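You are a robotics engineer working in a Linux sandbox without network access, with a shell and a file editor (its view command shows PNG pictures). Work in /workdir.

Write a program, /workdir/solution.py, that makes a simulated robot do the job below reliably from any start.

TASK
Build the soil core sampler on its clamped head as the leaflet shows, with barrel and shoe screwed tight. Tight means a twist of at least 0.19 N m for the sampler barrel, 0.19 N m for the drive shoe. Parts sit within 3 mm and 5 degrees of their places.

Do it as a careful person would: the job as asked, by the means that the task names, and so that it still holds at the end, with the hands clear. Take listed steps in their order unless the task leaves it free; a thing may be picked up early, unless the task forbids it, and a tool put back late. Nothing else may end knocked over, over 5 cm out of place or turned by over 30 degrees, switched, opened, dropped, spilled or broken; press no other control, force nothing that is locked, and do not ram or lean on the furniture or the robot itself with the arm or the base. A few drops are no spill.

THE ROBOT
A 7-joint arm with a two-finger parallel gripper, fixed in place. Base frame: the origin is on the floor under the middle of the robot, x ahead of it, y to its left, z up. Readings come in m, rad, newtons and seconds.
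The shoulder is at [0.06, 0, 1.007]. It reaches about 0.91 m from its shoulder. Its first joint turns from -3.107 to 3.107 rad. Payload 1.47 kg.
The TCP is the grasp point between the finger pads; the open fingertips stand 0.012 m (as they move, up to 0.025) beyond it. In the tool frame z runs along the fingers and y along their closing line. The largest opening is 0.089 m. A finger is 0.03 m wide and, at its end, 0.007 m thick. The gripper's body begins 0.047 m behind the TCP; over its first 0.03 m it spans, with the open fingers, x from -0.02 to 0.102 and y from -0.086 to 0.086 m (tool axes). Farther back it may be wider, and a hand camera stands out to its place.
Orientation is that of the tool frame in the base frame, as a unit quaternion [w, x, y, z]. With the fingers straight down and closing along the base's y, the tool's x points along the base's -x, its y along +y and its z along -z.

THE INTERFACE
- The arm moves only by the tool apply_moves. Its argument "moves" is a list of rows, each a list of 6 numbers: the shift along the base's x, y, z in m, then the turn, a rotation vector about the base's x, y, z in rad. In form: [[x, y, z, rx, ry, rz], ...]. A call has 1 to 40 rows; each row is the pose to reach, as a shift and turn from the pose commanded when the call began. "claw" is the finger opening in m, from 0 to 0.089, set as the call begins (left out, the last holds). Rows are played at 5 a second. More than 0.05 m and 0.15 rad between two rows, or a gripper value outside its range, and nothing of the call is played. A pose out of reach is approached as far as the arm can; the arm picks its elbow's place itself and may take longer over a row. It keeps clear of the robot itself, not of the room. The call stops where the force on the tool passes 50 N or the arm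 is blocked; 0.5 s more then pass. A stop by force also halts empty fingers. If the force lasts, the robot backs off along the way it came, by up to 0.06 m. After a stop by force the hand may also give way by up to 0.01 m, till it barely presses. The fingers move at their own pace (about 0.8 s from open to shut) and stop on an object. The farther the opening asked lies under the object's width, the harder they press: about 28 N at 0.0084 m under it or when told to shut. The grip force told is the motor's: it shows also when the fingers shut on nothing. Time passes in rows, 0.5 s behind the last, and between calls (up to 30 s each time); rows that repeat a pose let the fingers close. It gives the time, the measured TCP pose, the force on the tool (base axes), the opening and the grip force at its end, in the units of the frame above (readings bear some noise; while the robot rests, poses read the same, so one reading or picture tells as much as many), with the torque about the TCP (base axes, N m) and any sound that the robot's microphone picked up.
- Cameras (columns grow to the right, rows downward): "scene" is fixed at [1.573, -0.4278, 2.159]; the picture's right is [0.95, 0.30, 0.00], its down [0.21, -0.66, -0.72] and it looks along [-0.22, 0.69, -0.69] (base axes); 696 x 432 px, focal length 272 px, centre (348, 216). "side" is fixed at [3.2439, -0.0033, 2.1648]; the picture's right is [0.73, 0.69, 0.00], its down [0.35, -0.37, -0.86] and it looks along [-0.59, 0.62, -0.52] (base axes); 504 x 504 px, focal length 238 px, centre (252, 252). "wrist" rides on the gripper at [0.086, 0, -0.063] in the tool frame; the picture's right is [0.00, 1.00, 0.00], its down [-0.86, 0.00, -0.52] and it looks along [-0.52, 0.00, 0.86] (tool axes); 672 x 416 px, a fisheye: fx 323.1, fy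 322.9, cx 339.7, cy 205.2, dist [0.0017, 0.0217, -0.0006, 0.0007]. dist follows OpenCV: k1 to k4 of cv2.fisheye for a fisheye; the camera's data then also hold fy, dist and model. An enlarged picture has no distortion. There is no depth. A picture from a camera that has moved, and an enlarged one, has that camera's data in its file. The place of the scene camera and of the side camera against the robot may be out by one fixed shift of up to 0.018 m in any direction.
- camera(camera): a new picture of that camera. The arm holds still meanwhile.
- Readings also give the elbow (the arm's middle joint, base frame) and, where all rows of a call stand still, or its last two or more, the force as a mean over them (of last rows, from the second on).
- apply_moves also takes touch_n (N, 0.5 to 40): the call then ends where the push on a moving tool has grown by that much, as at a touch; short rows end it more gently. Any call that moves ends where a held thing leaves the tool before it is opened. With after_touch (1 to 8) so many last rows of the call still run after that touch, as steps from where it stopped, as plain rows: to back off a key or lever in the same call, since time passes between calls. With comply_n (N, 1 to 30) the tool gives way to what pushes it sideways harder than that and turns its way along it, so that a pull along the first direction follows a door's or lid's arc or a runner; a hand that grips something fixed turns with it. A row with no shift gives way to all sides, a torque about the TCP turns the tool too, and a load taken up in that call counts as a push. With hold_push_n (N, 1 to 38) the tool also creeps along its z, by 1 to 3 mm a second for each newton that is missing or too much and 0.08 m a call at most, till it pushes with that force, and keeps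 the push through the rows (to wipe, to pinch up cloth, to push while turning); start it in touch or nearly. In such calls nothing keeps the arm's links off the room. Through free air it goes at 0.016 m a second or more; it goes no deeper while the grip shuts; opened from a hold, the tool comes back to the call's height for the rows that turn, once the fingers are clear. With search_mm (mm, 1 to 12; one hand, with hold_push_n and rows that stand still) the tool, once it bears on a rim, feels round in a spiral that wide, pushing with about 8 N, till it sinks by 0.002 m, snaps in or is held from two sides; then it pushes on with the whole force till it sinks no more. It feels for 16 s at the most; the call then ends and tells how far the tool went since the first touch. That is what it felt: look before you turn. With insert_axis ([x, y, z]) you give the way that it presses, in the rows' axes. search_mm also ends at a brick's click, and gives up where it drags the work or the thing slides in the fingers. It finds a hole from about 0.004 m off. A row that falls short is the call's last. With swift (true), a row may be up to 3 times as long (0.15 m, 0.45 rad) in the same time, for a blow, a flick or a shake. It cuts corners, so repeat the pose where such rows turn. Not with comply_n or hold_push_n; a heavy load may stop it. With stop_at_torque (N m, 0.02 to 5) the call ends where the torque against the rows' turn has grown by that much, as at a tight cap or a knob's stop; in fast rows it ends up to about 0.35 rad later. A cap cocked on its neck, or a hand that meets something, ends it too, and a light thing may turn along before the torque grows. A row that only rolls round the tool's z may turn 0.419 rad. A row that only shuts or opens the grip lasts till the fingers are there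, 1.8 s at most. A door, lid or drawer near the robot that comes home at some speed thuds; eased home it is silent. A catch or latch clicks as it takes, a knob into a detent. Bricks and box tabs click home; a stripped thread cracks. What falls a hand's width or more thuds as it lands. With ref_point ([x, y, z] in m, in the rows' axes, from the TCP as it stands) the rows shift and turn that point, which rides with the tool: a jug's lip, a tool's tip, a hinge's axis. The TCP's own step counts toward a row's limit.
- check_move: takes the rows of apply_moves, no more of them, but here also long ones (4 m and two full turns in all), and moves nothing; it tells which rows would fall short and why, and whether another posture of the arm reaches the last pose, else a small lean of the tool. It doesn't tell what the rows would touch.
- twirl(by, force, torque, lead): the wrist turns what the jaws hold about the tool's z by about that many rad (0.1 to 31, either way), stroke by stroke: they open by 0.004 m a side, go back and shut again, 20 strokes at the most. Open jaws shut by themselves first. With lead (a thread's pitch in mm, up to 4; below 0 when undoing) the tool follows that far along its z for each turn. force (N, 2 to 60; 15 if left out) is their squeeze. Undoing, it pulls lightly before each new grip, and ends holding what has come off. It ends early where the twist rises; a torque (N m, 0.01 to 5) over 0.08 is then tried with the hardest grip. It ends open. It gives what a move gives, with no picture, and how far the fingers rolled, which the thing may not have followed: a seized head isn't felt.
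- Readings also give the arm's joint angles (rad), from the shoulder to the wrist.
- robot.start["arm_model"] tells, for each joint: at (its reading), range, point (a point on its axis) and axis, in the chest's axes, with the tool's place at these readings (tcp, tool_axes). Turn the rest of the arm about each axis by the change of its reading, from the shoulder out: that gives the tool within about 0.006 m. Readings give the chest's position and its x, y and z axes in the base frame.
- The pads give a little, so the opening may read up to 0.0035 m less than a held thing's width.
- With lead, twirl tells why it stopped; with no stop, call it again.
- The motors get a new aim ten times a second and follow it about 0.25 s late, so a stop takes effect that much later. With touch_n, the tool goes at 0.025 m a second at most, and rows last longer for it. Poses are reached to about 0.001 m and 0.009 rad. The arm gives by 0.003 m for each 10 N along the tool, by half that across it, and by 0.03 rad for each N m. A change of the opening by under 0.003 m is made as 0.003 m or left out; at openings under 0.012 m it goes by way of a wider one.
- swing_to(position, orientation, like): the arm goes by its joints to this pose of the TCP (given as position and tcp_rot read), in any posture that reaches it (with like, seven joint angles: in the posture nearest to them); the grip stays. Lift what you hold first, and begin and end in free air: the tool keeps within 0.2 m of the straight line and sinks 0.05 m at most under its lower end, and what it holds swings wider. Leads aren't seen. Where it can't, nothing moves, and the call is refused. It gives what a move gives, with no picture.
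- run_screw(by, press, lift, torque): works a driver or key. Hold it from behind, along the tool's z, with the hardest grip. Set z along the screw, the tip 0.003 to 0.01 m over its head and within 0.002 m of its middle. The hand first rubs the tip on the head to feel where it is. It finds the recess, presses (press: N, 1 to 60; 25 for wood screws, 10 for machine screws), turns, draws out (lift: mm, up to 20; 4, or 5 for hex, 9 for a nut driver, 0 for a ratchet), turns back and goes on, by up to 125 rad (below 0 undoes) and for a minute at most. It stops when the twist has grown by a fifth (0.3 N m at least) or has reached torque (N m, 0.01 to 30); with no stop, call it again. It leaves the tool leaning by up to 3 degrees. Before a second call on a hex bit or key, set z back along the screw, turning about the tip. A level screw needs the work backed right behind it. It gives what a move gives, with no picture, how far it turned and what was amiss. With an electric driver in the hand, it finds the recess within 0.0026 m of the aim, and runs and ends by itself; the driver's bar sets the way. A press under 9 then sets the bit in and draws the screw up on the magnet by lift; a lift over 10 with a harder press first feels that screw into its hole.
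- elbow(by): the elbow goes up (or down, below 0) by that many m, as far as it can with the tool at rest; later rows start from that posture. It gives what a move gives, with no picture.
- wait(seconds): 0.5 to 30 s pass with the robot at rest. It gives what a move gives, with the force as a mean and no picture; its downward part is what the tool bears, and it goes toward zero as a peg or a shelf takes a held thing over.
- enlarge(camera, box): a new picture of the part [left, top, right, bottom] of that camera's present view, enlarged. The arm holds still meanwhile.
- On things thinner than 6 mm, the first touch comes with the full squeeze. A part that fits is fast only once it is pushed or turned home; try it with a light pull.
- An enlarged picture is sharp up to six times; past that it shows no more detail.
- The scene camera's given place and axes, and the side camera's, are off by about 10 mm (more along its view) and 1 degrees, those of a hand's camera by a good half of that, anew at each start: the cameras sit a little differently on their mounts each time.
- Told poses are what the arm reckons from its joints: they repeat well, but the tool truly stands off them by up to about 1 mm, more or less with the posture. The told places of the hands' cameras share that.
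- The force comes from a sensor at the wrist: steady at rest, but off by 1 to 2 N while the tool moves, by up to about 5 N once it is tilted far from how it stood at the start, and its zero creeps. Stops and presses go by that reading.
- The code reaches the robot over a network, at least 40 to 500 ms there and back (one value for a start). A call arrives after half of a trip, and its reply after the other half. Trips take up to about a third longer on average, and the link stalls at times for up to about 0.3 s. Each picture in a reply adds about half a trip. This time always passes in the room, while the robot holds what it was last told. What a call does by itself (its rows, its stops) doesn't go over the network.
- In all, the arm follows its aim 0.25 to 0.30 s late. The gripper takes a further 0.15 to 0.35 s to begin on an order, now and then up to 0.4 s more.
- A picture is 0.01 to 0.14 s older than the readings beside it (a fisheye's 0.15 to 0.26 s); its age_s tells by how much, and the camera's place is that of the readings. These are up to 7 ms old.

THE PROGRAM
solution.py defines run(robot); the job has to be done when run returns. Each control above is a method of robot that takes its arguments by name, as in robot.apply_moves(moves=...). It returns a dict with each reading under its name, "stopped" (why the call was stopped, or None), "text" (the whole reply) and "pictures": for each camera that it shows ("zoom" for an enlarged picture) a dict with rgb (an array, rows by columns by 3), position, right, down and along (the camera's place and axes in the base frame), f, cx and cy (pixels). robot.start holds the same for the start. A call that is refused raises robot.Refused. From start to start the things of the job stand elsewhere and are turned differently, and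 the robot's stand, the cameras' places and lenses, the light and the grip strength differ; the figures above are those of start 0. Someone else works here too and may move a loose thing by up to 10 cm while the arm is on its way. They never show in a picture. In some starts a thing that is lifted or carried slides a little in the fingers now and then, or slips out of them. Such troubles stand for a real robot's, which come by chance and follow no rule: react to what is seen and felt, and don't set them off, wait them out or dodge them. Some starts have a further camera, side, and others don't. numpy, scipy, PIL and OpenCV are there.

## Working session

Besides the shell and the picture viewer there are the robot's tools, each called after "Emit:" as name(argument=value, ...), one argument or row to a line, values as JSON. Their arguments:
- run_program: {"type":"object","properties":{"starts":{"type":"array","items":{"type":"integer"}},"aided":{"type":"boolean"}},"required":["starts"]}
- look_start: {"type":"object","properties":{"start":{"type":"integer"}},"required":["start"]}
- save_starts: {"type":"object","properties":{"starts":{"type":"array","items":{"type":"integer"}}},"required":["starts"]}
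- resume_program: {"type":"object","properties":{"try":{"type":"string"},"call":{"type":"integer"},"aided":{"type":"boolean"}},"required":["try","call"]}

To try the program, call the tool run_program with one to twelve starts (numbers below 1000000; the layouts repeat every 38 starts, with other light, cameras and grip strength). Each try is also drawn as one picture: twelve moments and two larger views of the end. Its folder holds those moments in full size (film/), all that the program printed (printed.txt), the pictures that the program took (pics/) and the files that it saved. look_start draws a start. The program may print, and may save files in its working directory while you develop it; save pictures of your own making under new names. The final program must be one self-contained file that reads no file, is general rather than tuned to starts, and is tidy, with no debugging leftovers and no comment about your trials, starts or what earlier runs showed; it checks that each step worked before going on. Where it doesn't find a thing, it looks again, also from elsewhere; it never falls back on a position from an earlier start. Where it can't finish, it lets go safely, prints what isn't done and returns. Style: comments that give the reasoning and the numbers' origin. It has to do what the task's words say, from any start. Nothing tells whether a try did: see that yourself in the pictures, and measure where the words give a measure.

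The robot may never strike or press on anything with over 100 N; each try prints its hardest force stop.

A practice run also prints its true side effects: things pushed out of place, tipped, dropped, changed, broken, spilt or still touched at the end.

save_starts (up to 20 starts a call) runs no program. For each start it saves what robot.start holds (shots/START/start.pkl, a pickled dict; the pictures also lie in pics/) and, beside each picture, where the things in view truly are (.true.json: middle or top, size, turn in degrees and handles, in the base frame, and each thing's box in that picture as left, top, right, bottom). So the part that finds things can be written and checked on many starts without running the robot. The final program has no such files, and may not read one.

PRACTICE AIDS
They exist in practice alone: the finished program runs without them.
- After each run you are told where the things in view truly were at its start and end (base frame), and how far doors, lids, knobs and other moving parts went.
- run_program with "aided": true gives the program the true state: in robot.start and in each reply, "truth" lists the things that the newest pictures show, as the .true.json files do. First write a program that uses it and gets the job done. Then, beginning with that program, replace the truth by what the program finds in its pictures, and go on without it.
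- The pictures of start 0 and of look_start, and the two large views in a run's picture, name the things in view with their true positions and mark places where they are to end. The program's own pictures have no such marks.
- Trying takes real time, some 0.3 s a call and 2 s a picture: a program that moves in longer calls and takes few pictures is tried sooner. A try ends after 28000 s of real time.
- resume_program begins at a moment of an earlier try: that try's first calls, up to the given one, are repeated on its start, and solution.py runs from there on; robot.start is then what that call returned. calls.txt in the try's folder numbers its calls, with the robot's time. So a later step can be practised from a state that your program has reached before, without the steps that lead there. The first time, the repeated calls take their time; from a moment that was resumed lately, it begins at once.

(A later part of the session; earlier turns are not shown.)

View /tmp/m.png

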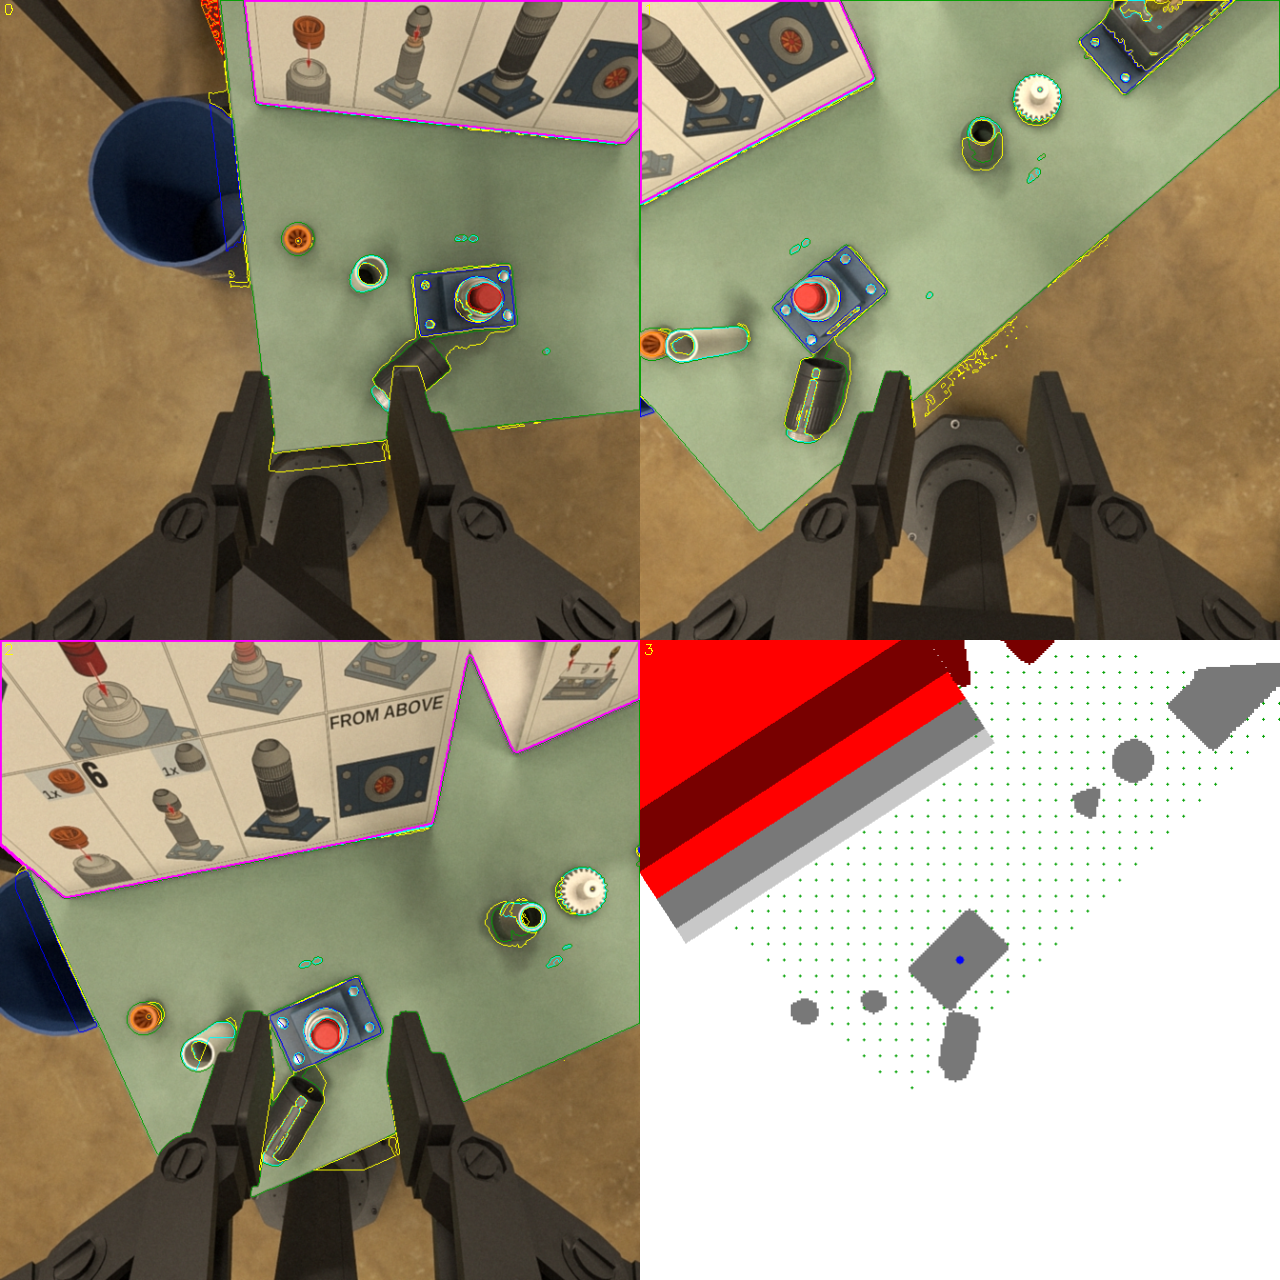

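```bash
cd /workdir && ls && wc -l src/*.py && cat src/a_head.py src/b_shape.py src/c_view.py
```

```text
__pycache__
dev
pics
runs
shots
solution.py
src
start0
   74 src/a_head.py
   92 src/b_shape.py
  148 src/c_view.py
   50 src/d_parts.py
  106 src/e_hand.py
  114 src/f_arm.py
  153 src/g_scene.py
  107 src/h_find.py
  181 src/i_plan.py
  213 src/j_bench.py
  263 src/k_job.py
 1501 total
"""Build the soil core sampler on its clamped head, in the leaflet's order."""
import functools
from contextlib import suppress

import cv2
import numpy as np
from scipy.ndimage import maximum_filter1d
from scipy.optimize import least_squares
from scipy.spatial.transform import Rotation

MM = 0.001
UP = np.array([0.0, 0.0, 1.0])
TABLE = 0.740


def unit(v):
    return v / np.linalg.norm(v)


def turn(rotvec):
    return Rotation.from_rotvec(rotvec).as_matrix()


def rotvec_of(matrix):
    return Rotation.from_matrix(matrix).as_rotvec()


def level(azimuth):
    """The level unit vector at this azimuth."""
    return np.array([np.cos(azimuth), np.sin(azimuth), 0.0])


def azimuth_of(v):
    return np.arctan2(v[1], v[0])


def angle_between(a, b):
    return np.arctan2(np.linalg.norm(np.cross(a, b)), a @ b)


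def across(axis):
    """Two unit vectors square to the axis and to each other."""
    u = unit(np.cross(axis, UP if abs(axis[2]) < 0.7 else level(0.0)))
    return u, np.cross(axis, u)


def grid(*spans):
    """All combinations of the values in the spans, one per row."""
    return np.stack(np.meshgrid(*spans, indexing="ij"), -1).reshape(-1, len(spans))


def span(half, step):
    """Values from -half to half, zero among them."""
    n = int(np.ceil(half / step - 1e-9))
    return np.arange(-n, n + 1) * step


def opened(mask, size):
    """The mask without what is thinner than size."""
    kernel = cv2.getStructuringElement(cv2.MORPH_ELLIPSE, (size, size))
    return cv2.morphologyEx(np.uint8(mask), cv2.MORPH_OPEN, kernel) > 0


def grown(mask, by):
    return cv2.dilate(np.uint8(mask), cv2.getStructuringElement(cv2.MORPH_ELLIPSE, (2 * by + 1,) * 2)) > 0


def hull_of(mask):
    hull = np.zeros(mask.shape, np.uint8)
    if mask.any():
        cv2.fillConvexPoly(hull, cv2.convexHull(cv2.findNonZero(np.uint8(mask))), 1)
    return hull > 0


class Pose:
    """Where a turned part is: its middle, and its axis from foot to top."""

    def __init__(self, middle, axis=UP):
        self.middle = np.array(middle, float)
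        self.axis = unit(np.array(axis, float))

    def at(self, height):
        return self.middle + height * self.axis

    def moved(self, shift, rotvec=(0.0, 0.0, 0.0)):
        return Pose(self.middle + shift, turn(rotvec) @ self.axis)

    def into(self, p, R):
        """This pose in the axes of the frame (p, R)."""
        return Pose(R.T @ (self.middle - p), R.T @ self.axis)

    def out_of(self, p, R):
        return Pose(p + R @ self.middle, R @ self.axis)


class Shape:
    """A turned part, given by its cross-section.

    The outline runs up the outside and down the inside as (radius, height) in
    mm. A corner that shows as a sharp ring in a picture has a third entry, the
    weight of that ring in a fit.
    """

    CELL = 0.2 * MM

    def __init__(self, outline):
        corners = np.array([c[:2] for c in outline], float) * MM
        self.radius, self.height = corners.max(0)
        self.half = self.height / 2
        self.corners = corners - [0.0, self.half]
        self.rings = [(*self.corners[i], c[2]) for i, c in enumerate(outline) if len(c) > 2]
        solid = np.zeros((int(self.height / self.CELL) + 3, int(self.radius / self.CELL) + 3), np.uint8)
        cv2.fillPoly(solid, [np.round(corners / self.CELL + [0, 1]).astype(np.int32)], 1)
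        self.distance = self.CELL * cv2.distanceTransform(1 - solid, cv2.DIST_L2, 5)
        # Its own edges are hidden by a core 0.4 mm leaner, so that a line of sight may graze it.
        self.core = cv2.erode(solid, np.ones((5, 5), np.uint8)).astype(bool)

    def cells(self, pose, points):
        """The nearest cell of the cross-section for each point, and how far beyond the cells it lies."""
        local = points - pose.middle
        z = local @ pose.axis
        r = np.sqrt(np.maximum(np.einsum("...i,...i", local, local) - z ** 2, 0.0))
        row, col = (z + self.half) / self.CELL + 1, r / self.CELL
        near = np.clip(row, 0, self.core.shape[0] - 1), np.minimum(col, self.core.shape[1] - 1)
        return tuple((i + 0.5).astype(int) for i in near), self.CELL * np.hypot(row - near[0], col - near[1])

    def blocks(self, pose, points, eye):
        """Which of the points this part hides from the eye."""
        rays = eye - points
        rays /= np.linalg.norm(rays, axis=1)[:, None]
        nearest = np.einsum("ij,ij->i", pose.middle - points, rays)
        reach = np.hypot(self.radius, self.half)
        steps = np.maximum(nearest[:, None] + span(reach, 0.9 * MM), 0.5 * MM)
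        return self.core[self.cells(pose, points[:, None] + steps[..., None] * rays[:, None])[0]].any(1)

    def edges(self, pose, eye, spacing=2 * MM):
        """Points, tangents and weights along the rings and flanks seen from the eye."""
        sight = eye - pose.middle
        high = sight @ pose.axis
        side = sight - high * pose.axis + 1e-6 * across(pose.axis)[0]
        u = unit(side)
        v = np.cross(pose.axis, u)
        points, tangents, weights = [], [], []
        for r, z, weight in self.rings:
            t = np.linspace(0, 2 * np.pi, max(16, int(2 * np.pi * r / spacing)), endpoint=False)[:, None]
            points.append(pose.at(z) + r * (np.cos(t) * u + np.sin(t) * v))
            tangents.append(np.cos(t) * v - np.sin(t) * u)
            weights.append(np.full(len(t), weight))
        for (r0, z0), (r1, z1) in zip(self.corners, self.corners[1:]):
            if z1 - z0 < 4 * MM or min(r0, r1) < 3 * MM:
                continue
            # A flank lies where the wall's normal is square to the line of sight.
            cos = (r0 + (r1 - r0) / (z1 - z0) * (high - z0)) / np.linalg.norm(side)
            if abs(cos) < 0.95:
                t = np.linspace(0.1, 0.9, max(3, int((z1 - z0) / spacing)))[:, None]
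                for sin in np.sqrt(1 - cos ** 2) * np.array([1, -1]):
                    out = cos * u + sin * v
                    run = (r1 - r0) * out + (z1 - z0) * pose.axis
                    points.append(pose.at(z0) + r0 * out + t * run)
                    tangents.append(np.tile(unit(run), (len(t), 1)))
                    weights.append(np.ones(len(t)))
        points, tangents, weights = (np.concatenate(x) for x in (points, tangents, weights))
        seen = ~self.blocks(pose, points, eye)
        return points[seen], tangents[seen], weights[seen]


class View:
    """An enlarged picture (a pinhole view) with the camera's corrected pose."""

    def __init__(self, picture, mount=np.zeros(6)):
        self.rgb = np.asarray(picture["rgb"], np.float32)
        self.f = picture["f"]
        self.centre = np.array([picture["cx"], picture["cy"]])
        self.told_eye = np.array(picture["position"], float)
        axes = np.array([picture["right"], picture["down"], picture["along"]], float).T
        self.told_axes = Rotation.from_matrix(axes).as_matrix()
        self.hidden = np.zeros(self.rgb.shape[:2], np.uint8)  # pixels to leave out
        self.covers = []  # solids that may stand in the way
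        self.slopes = {}
        self.set_mount(mount)

    def set_mount(self, mount):
        """Apply the mount's error: a shift and a turn in the camera's own axes."""
        self.eye = self.told_eye + self.told_axes @ mount[:3]
        self.axes = self.told_axes @ turn(mount[3:])

    def project(self, points):
        local = (points - self.eye) @ self.axes
        return self.centre + self.f * local[..., :2] / np.maximum(local[..., 2:], 1e-3)

    def onto(self, pixels, height):
        """Where the pixels' lines of sight meet the level plane at this height."""
        flat = (np.asarray(pixels, float) - self.centre) / self.f
        rays = np.concatenate([flat, np.ones_like(flat[..., :1])], -1) @ self.axes.T
        return self.eye + rays * (height - self.eye[2]) / np.minimum(rays[..., 2:], -1e-3)

    def inside(self, pixels, border=3):
        size = np.array(self.rgb.shape[1::-1])
        return ((pixels >= border) & (pixels < size - border)).all(-1)

    def silhouette(self, corners):
        """The mask of what the convex body with these corners covers."""
        mask = np.zeros(self.hidden.shape, np.uint8)
        corners = corners[(corners - self.eye) @ self.axes[:, 2] > 0.01]
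        if len(corners) > 2:
            pixels = np.round(np.clip(self.project(corners), -2e4, 2e4)).astype(np.int32)
            cv2.fillConvexPoly(mask, cv2.convexHull(pixels), 1)
        return mask

    def hide(self, corners):
        self.hidden |= self.silhouette(corners)

    def shows(self, points):
        pixels = self.project(points)
        return self.inside(pixels) & (self.sample(self.hidden, pixels) == 0)

    def pixel_size(self, point):
        return ((point - self.eye) @ self.axes[:, 2]) / self.f

    @staticmethod
    def sample(image, pixels):
        flat = pixels.reshape(-1, pixels.shape[-2], 2).astype(np.float32)
        values = cv2.remap(image, flat, None, cv2.INTER_LINEAR)
        return values.reshape(pixels.shape[:-1] + image.shape[2:])

    def edge_at(self, pixels, normals, blur):
        """The squared colour step across the normals, and how edge-like it is (0 to 1)."""
        if blur not in self.slopes:
            # The root evens out the contrast of black and of bright parts.
            image = cv2.GaussianBlur(np.sqrt((self.rgb + 4) / 255), (0, 0), blur)
            dx, dy = (cv2.Sobel(image, cv2.CV_32F, *d) * (blur / 8) for d in ((1, 0), (0, 1)))
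            tensor = np.dstack([(dx * dx).sum(2), (dx * dy).sum(2), (dy * dy).sum(2)])
            grain = np.median(tensor[::4, ::4, 0] + tensor[::4, ::4, 2])
            self.slopes[blur] = tensor, 0.012 ** 2 + 2 * grain
        tensor, floor = self.slopes[blur]
        t = self.sample(tensor, pixels)
        nx, ny = normals[..., 0], normals[..., 1]
        step = np.maximum(t[..., 0] * nx * nx + 2 * t[..., 1] * nx * ny + t[..., 2] * ny * ny, 0.0)
        along = np.maximum(t[..., 0] + t[..., 2] - step, 0.0)
        return step, step / (step + 6 * along + floor)

    def outline(self, shape, pose, spacing=2 * MM):
        """The part's edges as they should show: points, pixels, normals and weights."""
        points, tangents, weights = shape.edges(pose, self.eye, spacing)
        pixels = self.project(points)
        keep = self.shows(points)
        sights = points[:, None] + np.linspace(0.01, 0.6, 60)[:, None] * (self.eye - points)[:, None]
        for cover in self.covers:
            keep &= cover.gap(sights).min(1) > 0.1 * MM
        run = self.project(points + 0.1 * MM * tangents) - pixels
        normals = run[:, ::-1] * [1, -1] / (np.linalg.norm(run, axis=1)[:, None] + 1e-9)
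        return points[keep], pixels[keep], normals[keep], weights[keep]

    def search(self, shape, poses, shifts, step):
        """The best of the poses, each tried with all shifts (step apart), and its score."""
        best = (0.0, poses[0])
        for pose in poses:
            blur = float(np.clip(np.round(0.6 * step / self.pixel_size(pose.middle)), 1, 8))
            points, _, normals, weights = self.outline(shape, pose, 3 * MM)
            if len(points) < 20:
                continue
            _, edgy = self.edge_at(self.project(points + shifts[:, None]), normals, blur)
            scores = edgy @ weights / weights.sum()
            if scores.max() > best[0]:
                best = (scores.max(), pose.moved(shifts[scores.argmax()]))
        return best[1], best[0]

    def match(self, pixels, normals, reach):
        """For each point, the offset (px) to the edge within reach and the trust in it."""
        offsets = span(reach + 1, 0.5)
        step, edgy = self.edge_at(pixels[:, None] + offsets[:, None] * normals[:, None], normals[:, None], 1.0)
        step = np.sqrt(step)
        peak = (step[:, 1:-1] >= step[:, :-2]) & (step[:, 1:-1] > step[:, 2:])
        merit = peak * np.sqrt(step[:, 1:-1]) * edgy[:, 1:-1] * np.exp(-(offsets[1:-1] / reach) ** 2)
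        rows, i = np.arange(len(pixels)), merit.argmax(1) + 1
        left, top, right = step[rows, i - 1], step[rows, i], step[rows, i + 1]
        between = np.clip(0.5 * (right - left) / (2 * top - left - right + 1e-9), -0.5, 0.5)
        return offsets[i] + 0.5 * between, edgy[rows, i] * (merit.max(1) > 0)

    def fit(self, shape, pose, free, reach=1.0 * MM):
        """Pull the pose onto the picture's edges.

        Each row of free is one way the part may move (a shift and a turn), as
        long as it is likely to have moved. Returns the pose and its support:
        the share of the outline that lies on an edge.
        """
        free, moved, support = np.array(free, float), np.zeros(len(free)), 0.0
        pixel = self.pixel_size(pose.middle)
        for share in (1.0, 1.0, 0.7, 0.5, 0.4, 0.3, 0.3):
            window = max(2.0, share * reach / pixel)
            points, pixels, normals, weights = self.outline(shape, pose)
            if len(points) < 20:
                return pose, 0.0
            offsets, trust = self.match(pixels, normals, window)
            ways = free[:, None, :3] + np.cross(free[:, None, 3:], points - pose.middle)
            slope = ((self.project(points + 0.01 * ways) - pixels) * normals).sum(-1).T / 0.01
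            change = np.zeros(len(free))
            for _ in range(4):
                miss = offsets - slope @ change
                # Neighbouring points err alike, so ten of them count as one.
                w = 0.1 * weights * trust / (1 + (miss / (0.35 * window)) ** 2)
                change = np.linalg.solve(slope.T * w @ slope + np.eye(len(free)), slope.T * w @ offsets - moved)
            moved += change
            pose = pose.moved(*np.split(change @ free, 2))
            near = np.abs(offsets - slope @ change) < max(1.2, 0.3 * MM / pixel)
            support = (weights * near * (trust > 0.4)).sum() / weights.sum()
        return pose, support


def ways(shifts=(), turns=()):
    """Rows for View.fit from shift vectors and turn vectors."""
    return [np.r_[s, 0, 0, 0] for s in shifts] + [np.r_[0, 0, 0, t] for t in turns]
```

```bash
cd /workdir && cat src/d_parts.py src/e_hand.py src/f_arm.py
```

```text
class Part:
    """One part of the sampler. Lengths are given in mm, heights above the table.

    entry: where its foot meets what it goes on. rest: where it comes to stand
    when pushed on. seat: where it ends, lower than rest if it is screwed.
    grips: where the fingers take it, as (height on the part, depth of the
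    fingertips beyond that point).
    """

    def __init__(self, name, colour, entry, rest, seat, grips, outline, slopes=(90, 0, -90)):
        self.name, self.colour, self.shape = name, colour, Shape(outline)
        self.entry, self.rest, self.seat = TABLE + np.array([entry, rest, seat]) * MM
        self.screwed = seat < rest
        # A pushed part that has gone on by 5 mm stays when let go, and can be pressed home after.
        self.stays = self.rest if self.screwed else max(self.rest, self.entry - 5 * MM)
        self.grips = np.array(grips) * MM
        self.slopes = np.radians(slopes)  # of its axis when it lies on the table, the usual one first
        self.width = 2 * self.shape.radius
        self.opening = self.width + 14 * MM


# The cross-sections were measured in close pictures. The head's starts on the clamp's block.
HEAD = Shape([(0, 0), (22.5, 0), (22.5, 11, 0.5), (21.5, 12, 0.5), (19, 12), (19, 22), (18.8, 23, 0.5),
              (18, 24, 1), (16.1, 24, 1), (15.3, 23.2, 0.5), (15.3, 12), (4, 12), (4, 27.5, 0.7),
              (3, 28.5, 1), (0, 28.5)])
RIM = 24 * MM - HEAD.half
PLATE = np.array([54.5, 34.0, 8.0]) * MM  # half length, half width and height
BLOCK = np.array([29.0, 29.0, 30.0]) * MM
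BOLT = np.array([46.0, 23.0, 13.0]) * MM

# In the leaflet's order. The grips leave free what has to go into the part below.
PISTON = Part("ejector piston", "red", 58.5, 42, 42, [(19, 5), (12, 5), (6, 5)],
              [(4, 0), (12.3, 0, 1), (12.4, 17, 0.5), (12.35, 22, 1), (10.35, 24, 1), (0, 24), (0, 17), (4, 17)])
LINER = Part("core liner", "white", 66, 42, 42, [(62, 12), (50, 7), (20, 7)],
             [(12.7, 0.8), (13.4, 0, 0.7), (15, 0, 1), (15, 79.2, 1), (14.3, 80, 0.7), (13.4, 80, 1),
              (12.7, 79.2, 0.7)])
BARREL = Part("sampler barrel", "dark", 122, 48, 42, [(42, 12), (42, 8), (54, 10), (30, 10)],
              [(20.1, 0, 0.7), (23.45, 0, 1), (23.65, 11.4, 0.5), (23.5, 12), (23.5, 40), (23.9, 40), (23.9, 65),
               (23.5, 69.2, 0.7), (22.7, 70, 1), (19.2, 70), (19.2, 78.2), (18.8, 79.2, 0.5), (18, 80, 1),
               (16.3, 80, 1), (15.5, 79.2, 0.7), (15.5, 14), (19.5, 13), (19.5, 1)], slopes=(0, 90, -90))
CATCHER = Part("core catcher", "orange", 122, 115, 115, [(12, 3.3), (12.5, 2), (11.5, 5)],
               [(10.1, 0), (11.7, 0), (12.35, 0.5, 1), (12.35, 7.3), (15.05, 7.3, 1), (15.05, 14.7, 1),
                (14.2, 15.5, 1), (10.95, 15.5, 1), (10.15, 14.6, 0.7)], slopes=(90, 0, 20, -90))
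SHOE = Part("drive shoe", "dark", 131, 118, 112, [(12, 7), (14, 4), (11, 11)],
            [(19.8, 0, 0.7), (23, 0), (23.8, 0.5, 1), (23.95, 1.5), (23.95, 17), (23.75, 19.3, 0.7), (23.55, 20.6, 0.7),
             (13.7, 38, 1), (12.2, 38, 1), (11.45, 37.1, 0.7), (11.45, 25), (19.5, 12), (19.5, 1)],
            slopes=(90, 0, -27, -90))
PARTS = [PISTON, LINER, BARREL, CATCHER, SHOE]


def fingertip(opening):
    """How far the fingertips stand beyond the TCP. Each finger swings on a 55 mm link."""
    return np.sqrt(0.055 ** 2 - (opening / 2 - 0.009) ** 2) - 0.0293


def hand_boxes(opening):
    """The hand in the tool frame, as pairs of opposite corners. The first six are the fingers."""
    y, z = opening / 2 / MM, fingertip(opening) / MM
    finger = np.array([[(-15, y, z - 14), (15, y + 7, z)],
                       [(-15, y, z - 45), (15, y + 14, z - 14)],
                       [(-15, y, -47), (15, y + 28, z - 45)]])
    body = [[(-12, -y - 42, -90), (12, y + 42, -47)],  # knuckles
            [(-20, -50, -77), (20, 50, -47)],  # palm
            [(-38, -50, -150), (38, 50, -77)],  # motor housing
            [(-55, -18, -120), (-38, 18, -75)],  # connector
            [(38, -15, -100), (108, 15, -50)]]  # camera and its bracket
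    return np.concatenate([finger, finger * [1, -1, 1], body]) * MM


@functools.lru_cache
def hand_points(opening, shut=None):
    """Points all over the hand, with the margin each is to keep for the model's error.

    With shut, the fingertips are there a second time, at that opening.
    """
    boxes = [(box, i < 6) for i, box in enumerate(hand_boxes(opening))]
    if shut is not None:
        boxes += [(box, True) for box in hand_boxes(shut)[[0, 3]]]
    points, margins = [], []
    for (low, high), is_finger in boxes:
        counts = np.ceil(np.abs(high - low) / (0.01 if is_finger else 0.022) - 1e-6).astype(int) + 1
        box = grid(*map(np.linspace, low, high, counts))
        points.append(box[((box == low) | (box == high)).any(1)])
        margins.append(np.full(len(points[-1]), 0.0 if is_finger else 3 * MM))
    return np.concatenate(points), np.concatenate(margins)


def tool_axes(yaw, pitch=0.0):
    """Fingers down with the camera looking toward the yaw, then swung that way by the pitch."""
    return turn(yaw * UP) @ turn([0.0, -pitch, 0.0]) @ np.diag([-1.0, 1.0, -1.0])


class Chain:
    """The arm's kinematics, for many postures at a time."""

    EASY = np.array([0.0, 0.0, 0.0, 1.8, 0.0, 1.2, 0.0])  # elbow up, wrist in mid-range
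    LINK_RADIUS = 0.055

    def __init__(self, start):
        model, chest = start["arm_model"], np.array(start["chest axes"])
        self.zero = np.array(model["at"])
        self.low, self.high = np.array(model["range"]).T + [[0.08], [-0.08]]
        self.points = start["chest position"] + np.array(model["point"]) @ chest
        self.axes = np.array([unit(axis) for axis in np.array(model["axis"]) @ chest])
        self.p = start["chest position"] + np.array(model["tcp"]) @ chest
        self.R = Rotation.from_matrix((np.array(model["tool_axes"]) @ chest).T).as_matrix()
        self.shoulder = self.points[0]

    def forward(self, q):
        """The tool's place and axes, and a point and the axis of each joint."""
        R, shift = np.tile(np.eye(3), (len(q), 1, 1)), np.zeros((len(q), 3))
        points, axes = np.zeros((2, len(q), 7, 3))
        for j in range(7):
            points[:, j], axes[:, j] = R @ self.points[j] + shift, R @ self.axes[j]
            R = turn(axes[:, j] * (q[:, j:j + 1] - self.zero[j])) @ R
            shift = points[:, j] - R @ self.points[j]
        return R @ self.p + shift, R @ self.R, points, axes

    def links(self, q):
        """Points along the forearm and the wrist."""
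        p, R, joints, _ = self.forward(q)
        corners = [joints[:, 3], joints[:, 5], p - 0.25 * R[..., 2], p - 0.17 * R[..., 2]]
        return np.concatenate([np.linspace(a, b, n, axis=1) for a, b, n in zip(corners, corners[1:], (7, 3, 3))], 1)

    def solve(self, p, R, near=None):
        """Postures for the poses, and which of them are reached.

        They lie close to the postures in near. Without those the spare freedom
        goes to keep the elbow up, where it is clear of everything.
        """
        if near is None:
            q = np.tile(self.EASY, (len(p), 1))
            q[:, 0] = azimuth_of((p - 0.2 * R[..., 2] - self.shoulder).T)
            # The last joint starts where it has least left to turn.
            _, held, _, axes = self.forward(q)
            q[:, 6] = (rotvec_of(R @ held.transpose(0, 2, 1)) * axes[:, 6]).sum(1)
            pull = np.array([0.0, 0.0, 0.3, 0.0, 0.03, 0.0, 0.0])
        else:
            q, pull = near.copy(), np.zeros(7)
        for i in range(40):
            at, held, points, axes = self.forward(q)
            # A radian counts as 0.3 m, the length of the hand.
            miss = np.c_[p - at, 0.3 * rotvec_of(R @ held.transpose(0, 2, 1))]
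            slope = np.concatenate([np.cross(axes, at[:, None] - points), 0.3 * axes], 2)
            step = -q * pull * (i < 30)
            if near is not None and np.abs(miss).max() < 0.01 * MM or near is not None and i > 12:
                break
            miss -= np.einsum("nj,njk->nk", step, slope)
            weights = np.linalg.solve(slope.transpose(0, 2, 1) @ slope + 1e-4 * np.eye(6), miss[..., None])
            step += (slope @ weights)[..., 0]
            q += step * 0.4 / np.maximum(np.abs(step).max(1, keepdims=True), 0.4)
            q[:, :6] = np.clip(q[:, :6], self.low[:6], self.high[:6])
        q[:, 6] = (q[:, 6] + np.pi) % (2 * np.pi) - np.pi
        return q, (np.linalg.norm(miss, axis=1) < 0.5 * MM) & (np.abs(q[:, 6]) < self.high[6])


class Setback(Exception):
    """A step didn't work out. The job takes a fresh look and tries again."""


class Arm:
    """The robot's controls, with moves given as poses in the base frame."""

    # The hand camera's nominal place and axes (right, down, along) in the tool frame.
    EYE = np.array([86.2, 0.0, -62.7]) * MM
    EYE_TILT = -0.5433
    EYE_AXES = turn([0.0, EYE_TILT, 0.0]) @ turn(UP * np.pi / 2)

    def __init__(self, robot):
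        self.robot = robot
        self.chain = Chain(robot.start)
        self.lens = robot.start["pictures"]["wrist"]
        self.mount = np.zeros(6)  # the hand camera's error on its mount
        self.offset = np.zeros(3)  # from the TCP as read to the TCP as the camera's place has it
        self.read(robot.start)

    def read(self, reply):
        self.p = reply["position"] + self.offset
        self.R = Rotation.from_quat(np.roll(reply["tcp_rot"], -1)).as_matrix()
        self.q = np.array(reply["joint angles"])
        self.width = reply["width"]
        self.force, self.torque = np.array(reply["contact_force"]), np.array(reply["ft_torque"])
        self.stopped = reply["stopped"]
        return reply

    def call(self, control, **arguments):
        try:
            return getattr(self.robot, control)(**arguments)
        except self.robot.Refused as why:
            raise Setback(f"{control} was refused: {why}") from why

    def rows(self, rows, **options):
        return self.read(self.call("apply_moves", moves=np.array(rows, float).tolist(), **options))

    def shift(self, shift, rotvec=(0.0, 0.0, 0.0), step=0.02, **options):
        """Move straight by the shift and turn, at one step or 0.1 rad a row."""
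        count = np.ceil(max(np.linalg.norm(shift) / step, np.linalg.norm(rotvec) / 0.1))
        shares = np.linspace(0, 1, int(np.clip(count, 1, 40)) + 1)[1:, None]
        return self.rows(shares * np.r_[shift, rotvec], **options)

    def go(self, p, R, **options):
        return self.shift(p - self.p, rotvec_of(R @ self.R.T), **options)

    def settle(self, target, point=np.zeros(3), within=0.6 * MM):
        """Bring a point that rides with the tool to the target.

        Moves end up to a millimetre off, and the joints stick and jump in short
        ones. So each try takes out only part of the miss, and a near miss is kept.
        """
        for _ in range(6):
            miss = target - self.p - self.R @ point
            if np.linalg.norm(miss * [1, 1, 0.5]) < within:
                return
            self.shift(0.7 * miss)

    def claw(self, opening):
        return self.rows(np.zeros((2, 6)), claw=float(opening))

    def swing(self, q):
        """Go to this posture by the joints."""
        p, R, _, _ = self.chain.forward(q[None])
        quaternion = np.roll(Rotation.from_matrix(R[0]).as_quat(), 1)
        return self.read(self.call("swing_to", position=p[0].tolist(), orientation=quaternion.tolist(),
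                                   like=q.tolist()))

    def glide(self, postures):
        """Take the tool through the postures' poses at an even 0.06 m or 0.4 rad a second."""
        q = filled(np.vstack([self.q, postures]), 0.005)
        p, R, _, _ = self.chain.forward(q)
        steps = np.maximum(np.linalg.norm(np.diff(p, axis=0), axis=1) / 0.012,
                           np.linalg.norm(rotvec_of(R[1:] @ R[:-1].transpose(0, 2, 1)), axis=1) / 0.08)
        rows = np.r_[np.flatnonzero(np.diff(np.cumsum(steps).astype(int))) + 1, len(q) - 1]
        for part in np.array_split(rows, len(rows) // 20 + 1):
            self.rows(np.c_[p[part] + self.offset - self.p, rotvec_of(R[part] @ self.R.T)])
            # In rows the arm picks its elbow's place itself, so it may have to be put back.
            if not self.stopped and np.abs(self.q - q[part[-1]]).max() > 0.25:
                self.swing(q[part[-1]])
            if self.stopped:
                return

    def picture(self, box):
        view = View(self.call("enlarge", camera="wrist", box=box)["pictures"]["zoom"], self.mount)
        # The two accounts of the hand's place differ by a millimetre or so, changing
        # with the posture. Things are measured by the camera, so its account counts.
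        self.R = view.told_axes @ self.EYE_AXES.T
        change = view.told_eye - self.R @ self.EYE - self.p
        self.p, self.offset = self.p + change, self.offset + change
        for low, high in hand_boxes(self.width)[:6]:
            view.hide(self.p + grid(*zip(low, high)) @ self.R.T)
        return view

    def wide_view(self):
        """The largest square that the hand camera has."""
        height, width = self.lens["rgb"].shape[:2]
        view = self.picture([(width - height) // 2, 0, (width + height) // 2, height])
        view.hidden[int(0.83 * len(view.hidden)):] = 1  # the hand's white body may show there
        return view

    def close_view(self, point, radius):
        """An enlarged picture of the ball round the point."""
        size = np.array(self.lens["rgb"].shape[1::-1])
        sight = self.EYE_AXES.T @ (self.R.T @ (point - self.p) - self.EYE) - self.mount[:3]
        aside = np.linalg.norm(sight[:2]) + 1e-9
        # In a fisheye the distance from the centre goes with the angle.
        middle = [self.lens["cx"], self.lens["cy"]] + self.lens["f"] * np.arctan2(aside, sight[2]) * sight[:2] / aside
        half = int(np.clip(self.lens["f"] * radius / np.linalg.norm(sight), 45, size[1] // 2))
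        middle = np.clip(np.round(middle), half, size - half).astype(int)
        return self.picture(np.r_[middle - half, middle + half].tolist())
```

```bash
cd /workdir && cat src/g_scene.py src/h_find.py
```

```text
class Block:
    """A box, given by its middle, its axes (columns) and half its size."""

    def __init__(self, middle, axes, half):
        self.middle, self.axes, self.half = middle, axes, np.array(half)

    def gap(self, points):
        beyond = np.maximum(np.abs((points - self.middle) @ self.axes) - self.half, 0.0)
        return np.sqrt(np.einsum("...i,...i", beyond, beyond))

    def corners(self, margin=0.0):
        return self.middle + grid(*zip(-self.half - margin, self.half + margin)) @ self.axes.T


class Turned:
    """A turned shape at a pose."""

    def __init__(self, shape, pose):
        self.shape, self.pose = shape, pose

    def gap(self, points):
        cells, beyond = self.shape.cells(self.pose, points)
        return np.hypot(self.shape.distance[cells], beyond)

    def corners(self, margin=0.0):
        """Rings of points round its outside."""
        hull = cv2.convexHull(np.float32(self.shape.corners))[:, 0]
        r, z = (hull + margin * np.sign(hull))[hull[:, 0] > 0.45 * self.shape.radius].T[..., None, None]
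        u, v = across(self.pose.axis)
        t = np.arange(16)[:, None] * np.pi / 8
        return (self.pose.at(z) + r * (np.cos(t) * u + np.sin(t) * v)).reshape(-1, 3)


class Patch:
    """Things of unknown form, taken as solid up to a top over their cells of the table."""

    def __init__(self, cells, mask, top):
        self.origin, self.cell, self.top = cells[0, 0, :2], cells[1, 0, 0] - cells[0, 0, 0], top
        self.distance = self.cell * np.minimum(cv2.distanceTransform(np.uint8(~mask), cv2.DIST_L2, 5), 1e3)

    def gap(self, points):
        index = np.clip(np.round((points[..., :2] - self.origin) / self.cell), 0, len(self.distance) - 1).astype(int)
        return np.hypot(self.distance[index[..., 0], index[..., 1]], np.maximum(points[..., 2] - self.top, 0.0))


def clamp_solids(head, yaw):
    """The plate, the block and the bolts under the head."""
    foot, axes = np.r_[head.middle[:2], TABLE], turn(yaw * UP)
    bolts = [Block(foot + axes @ (BOLT * [x, y, 0.5]), axes, [5 * MM, 5 * MM, BOLT[2] / 2]) for x, y in grid([-1, 1], [-1, 1])]
    return [Block(foot + UP * size[2] / 2, axes, size * [1, 1, 0.5]) for size in (PLATE, BLOCK)] + bolts


def sort_colours(view):
    """Masks of a wide view by colour.

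    Tones are logarithms of red and blue to green and of the brightness, less
    those of the green table, so that the light's colour and strength drop out.
    """
    logs = np.log(cv2.GaussianBlur(view.rgb, (0, 0), 1.0) + 4)
    tones = logs[..., [0, 2, 1]] - logs[..., 1:2] * [1, 1, 0]
    greenish = opened((tones[..., :2] < -0.03).all(-1) & (tones[..., 2] > 3.6), 5)
    if greenish.mean() < 0.02:
        raise Setback("the table isn't in view")
    red, blue, light = (tones - np.median(tones[greenish], 0)).transpose(2, 0, 1)
    green = opened((np.abs(red) < 0.07) & (np.abs(blue) < 0.08) & (light > -0.8), 3)
    white = (red > 0.07) & (red < 0.3) & (blue > -0.02) & (blue < 0.25) & (light > -0.5)
    # Leaflets are brighter than the table, have drawings within their bounds, and are far wider than any part.
    bright = opened(white & (light > -0.1) & (view.hidden == 0), 5)
    _, labels, stats, _ = cv2.connectedComponentsWithStats(np.uint8(bright))
    paper = hull_of((labels > 0) & (stats[labels, cv2.CC_STAT_AREA] > 4000)) & ~green
    paper &= grown(opened(paper, 61), 14)
    # Parts that stand at the table's edge reach out over it in the picture.
    top = grown(hull_of(opened(green, 9)), 20) & ~paper & (view.hidden == 0)
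    masks = {"red": (red > 0.55) & (blue > -0.28), "orange": (red > 0.55) & (blue <= -0.28),
             "blue": (red < 0.1) & (blue > 0.2), "white": opened(white, 3),
             "dark": (light < -0.45) & (red < 0.3) & (blue < 0.2)}
    return {"green": green, "paper": paper, **{name: mask & top for name, mask in masks.items()}}


def clamp_yaw(sights, head):
    """The plate's direction: blue just inside its rim, the table's green just outside."""
    yaws = np.radians(np.arange(180.0))
    square = np.concatenate([grid([-1, 1], span(1, 0.1), [0]), grid(span(1, 0.1), [-1, 1], [0])])
    scores = np.zeros(len(yaws))
    for view, masks in sights:
        for colour, margin in (("blue", -2 * MM), ("green", 2 * MM)):
            rims = (square * (PLATE + margin)) @ turn(yaws[:, None] * UP).transpose(0, 2, 1)
            pixels = view.project(np.r_[head.middle[:2], TABLE + PLATE[2]] + rims)
            scores += view.sample(np.float32(masks[colour]), pixels).sum(1)
    return yaws[sum(np.roll(scores, i) for i in range(-2, 3)).argmax()]


def leaflet_slabs(edge):
    """The leaflets, from points along their front edges.

    They are 0.265 m high and lean back by 27 degrees, of which 24 are relied on.
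    """
    slabs, lean, length, thickness = [], np.radians(24), 0.30, 0.30
    normals = np.array([level(a) for a in np.radians(np.arange(0, 180, 0.5))])
    while len(edge) > 50:
        bins = np.round(edge @ normals.T / (4 * MM)).astype(int)
        votes = np.array([np.bincount(b - bins.min(), minlength=np.ptp(bins) + 1) for b in bins.T])
        i, j = np.unravel_index(votes.argmax(), votes.shape)
        on_line = np.abs(bins[:, i] - bins.min() - j) <= 2
        back = normals[i] * np.sign(j + bins.min())  # away from the robot
        along = np.cross(UP, back)
        # Of stretches more than 6 cm apart, the one with most points is the edge.
        places = np.sort(edge[on_line] @ along)
        places = max(np.split(places, np.flatnonzero(np.diff(places) > 0.06) + 1), key=len)
        if np.ptp(places) < 0.1:
            break
        on_line &= (edge @ along >= places[0] - MM) & (edge @ along <= places[-1] + MM)
        foot = back * np.median(edge[on_line] @ back) + along * (places[0] + places[-1]) / 2 + TABLE * UP
        axes = turn(along * lean) @ np.column_stack([back, along, UP])
        slabs.append(Block(foot + axes @ [thickness / 2, 0, length / 2], axes,
                           [thickness / 2, np.ptp(places) / 2 + 0.01, length / 2]))
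        edge = edge[~on_line]
    return slabs


class Scene:
    """The table and whatever stands on it besides the known solids, from wide views.

    A cell of the table is free if any view shows green there. Of the others,
    the white ones belong to a leaflet, and the rest to things as high as the
    gearbox (0.075 m) at most.
    """

    def __init__(self, sights, centre, known):
        steps = span(0.5, 2.5 * MM)
        cells = (np.r_[centre[:2], TABLE] + grid(steps, steps, [0.0])).reshape(len(steps), len(steps), 3)
        seen, free, white, border = np.zeros((4,) + cells.shape[:2], int)
        for view, masks in sights:
            for solid in known:
                view.hide(solid.corners(4 * MM))
            shown = view.shows(cells)
            green, paper = (shown & (view.sample(np.uint8(masks[c]), view.project(cells)) > 0) for c in ("green", "paper"))
            seen, free, white = seen + shown, free + green, white + paper
            border += grown(green, 2) & grown(paper, 2)
        table = hull_of(opened(free > 0, 5))
        # Only an edge that touches the table is at the same place from every side.
        slabs = leaflet_slabs(cells[border > 1] * [1, 1, 0])
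        taken = (seen > 0) & (free == 0)
        for slab in slabs:
            local = (cells - slab.middle) @ slab.axes + [slab.half[0], 0, 0]
            taken &= (local[..., 0] < -6 * MM) | (np.abs(local[..., 1]) > slab.half[1])
        self.solids = slabs + [Patch(cells, opened(taken & (white > 0), 5), TABLE + 0.27),
                               Patch(cells, opened(taken & table, 5), TABLE + 0.08),
                               Block(np.r_[centre[:2], TABLE - 1.0], np.eye(3), [2.0, 2.0, 1.0])]
        # Where a part could be put down: in full view and well in from the table's edge.
        self.spots = cells[::8, ::8][((free > 0) & ~grown(~table, 28))[::8, ::8]]


SURE = 0.6  # a part in its true place has 0.7 or more of its outline on edges, a wrong guess about 0.5


def blobs(mask, size, count):
    """The middles of the spots of this size (px) where the mask is denser than round them."""
    mask = np.float32(mask)
    density = cv2.GaussianBlur(cv2.blur(mask, (size, size)) - cv2.blur(mask, (3 * size, 3 * size)), (0, 0), size / 6)
    middles = []
    while len(middles) < count and density.max() > 0.08:
        middles.append(cv2.minMaxLoc(density)[3])
        cv2.circle(density, middles[-1], size, 0, -1)
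    return middles


def resting(shape, point, axis):
    """The pose with this axis in which the shape rests on the table under the point."""
    axis = unit(axis)
    height = (shape.corners @ [np.linalg.norm(axis[:2]), -axis[2]]).max()
    return Pose([point[0], point[1], TABLE + height], axis)


def level_shifts(reach, step):
    return grid(span(reach, step), span(reach, step), [0.0])


def guess_head(view, masks):
    """Likely poses of the head in a wide view, the best first. It is the white thing on blue."""
    height, guesses = TABLE + BLOCK[2] + HEAD.half, []
    for pixel in blobs(masks["white"] & (cv2.blur(np.float32(masks["blue"]), (71, 71)) > 0.2), 35, 4):
        guesses.append(view.search(HEAD, [Pose(view.onto(pixel, height))], level_shifts(0.02, 1.5 * MM), 1.5 * MM))
    return [pose for pose, _ in sorted(guesses, key=lambda guess: -guess[1])]


def guess_part(part, view, masks, slopes):
    """Likely poses of a part on the table in a wide view, the best first."""
    mask, guesses = masks[part.colour] & (view.hidden == 0), []
    size = int(part.width / view.pixel_size(view.onto(view.centre, TABLE)))
    for pixel in blobs(mask, size, 8):
        for slope in slopes:
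            yaws = np.arange(24) * np.pi / 12 if np.cos(slope) > 0.1 else [0.0]
            axes = [np.cos(slope) * level(yaw) + np.sin(slope) * UP for yaw in yaws]
            point = view.onto(pixel, resting(part.shape, UP, axes[0]).middle[2])
            poses = [resting(part.shape, point, axis) for axis in axes]
            pose, score = view.search(part.shape, poses, level_shifts(0.6 * part.width + 4 * MM, 2 * MM), 2 * MM)
            # The part's colour is to fill the guess and to end with it.
            body, halo = (view.silhouette(Turned(part.shape, pose).corners(m)) > 0 for m in (0.0, 8 * MM))
            if view.shows(Turned(part.shape, pose).corners()).mean() > 0.6:
                guesses.append((pose, score + 0.5 * (mask[body].mean() - mask[halo & ~body].mean())))
    best = []
    for pose, score in sorted(guesses, key=lambda guess: -guess[1]):
        if score > 0.6 and not any(np.linalg.norm(pose.middle - other.middle) < 8 * MM
                                   and abs(pose.axis @ other.axis) > 0.97 for other in best):
            best.append(pose)
    return best


def fit_on_table(shape, view, pose, reach):
    """Refine the pose of something that rests on the table, known to within reach."""
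    poses, turns = [pose], 0.015 * np.eye(3)[:2]
    if abs(pose.axis[2]) < 0.9:
        poses = [pose.moved(0.0, UP * yaw) for yaw in span(25 * reach, 0.05)]
        turns = [0.05 * UP, 0.02 * across(pose.axis)[0]]
    pose, _ = view.search(shape, poses, level_shifts(reach, 0.8 * MM), 0.8 * MM)
    return view.fit(shape, pose, ways(np.diag([2.0, 2.0, 0.4]) * MM, turns))


def fit_either_way(shape, view, pose):
    """As fit_on_table, for a guess that may have the ends mixed up."""
    flipped = resting(shape, pose.middle, pose.axis * ([-1, -1, 1] if abs(pose.axis[2]) < 0.9 else -1))
    fits = [fit_on_table(shape, view, guess, 8 * MM) for guess in (pose, flipped)]
    return fits[int(fits[1][1] > fits[0][1] + 0.05)]


def is_still_there(part, view, masks, pose):
    """Whether a wide view shows the part at this pose."""
    corners = Turned(part.shape, pose).corners()
    if view.shows(corners).mean() < 0.8 or masks[part.colour][view.silhouette(corners) > 0].mean() < 0.15:
        return False
    return view.search(part.shape, [pose], level_shifts(1.5 * MM, 0.5 * MM), MM)[1] > 0.55


def sight_head(view, guess, reach):
    """The view with the pixel of the centre of the head's rim, or None if the head isn't in it."""
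    step = max(0.8 * MM, reach / 14)
    pose, _ = view.search(HEAD, [guess], level_shifts(reach, step), step)
    pose, _ = view.fit(HEAD, pose, ways(np.eye(3) * reach / 2), 1.5 * MM)
    pose, support = view.fit(HEAD, pose, ways(np.eye(3) * 3 * MM))
    return (view, view.project(pose.at(RIM))) if support > SURE else None


def solve_mount(sightings, head, mount):
    """The camera's mount error and the head's pose that agree best with all views of the head.

    A sighting is a view and the pixel in it of the centre of the head's rim.
    """
    def misses(x):
        point, result = Pose(np.r_[x[6:], head.middle[2]]).at(RIM), []
        for view, pixel in sightings:
            view.set_mount(x[:6])
            # The arm knows its place to about 0.4 mm, the mount is off by some 5 mm and 0.6 degrees.
            result.append((view.project(point) - pixel) * view.pixel_size(point) / (0.4 * MM))
        return np.concatenate(result + [x[:3] / (5 * MM), x[3:6] / 0.01])

    x = least_squares(misses, np.r_[mount, head.middle[:2]], loss="soft_l1", f_scale=2.0, x_scale=MM).x
    return x[:6], Pose(np.r_[x[6:], head.middle[2]])
```

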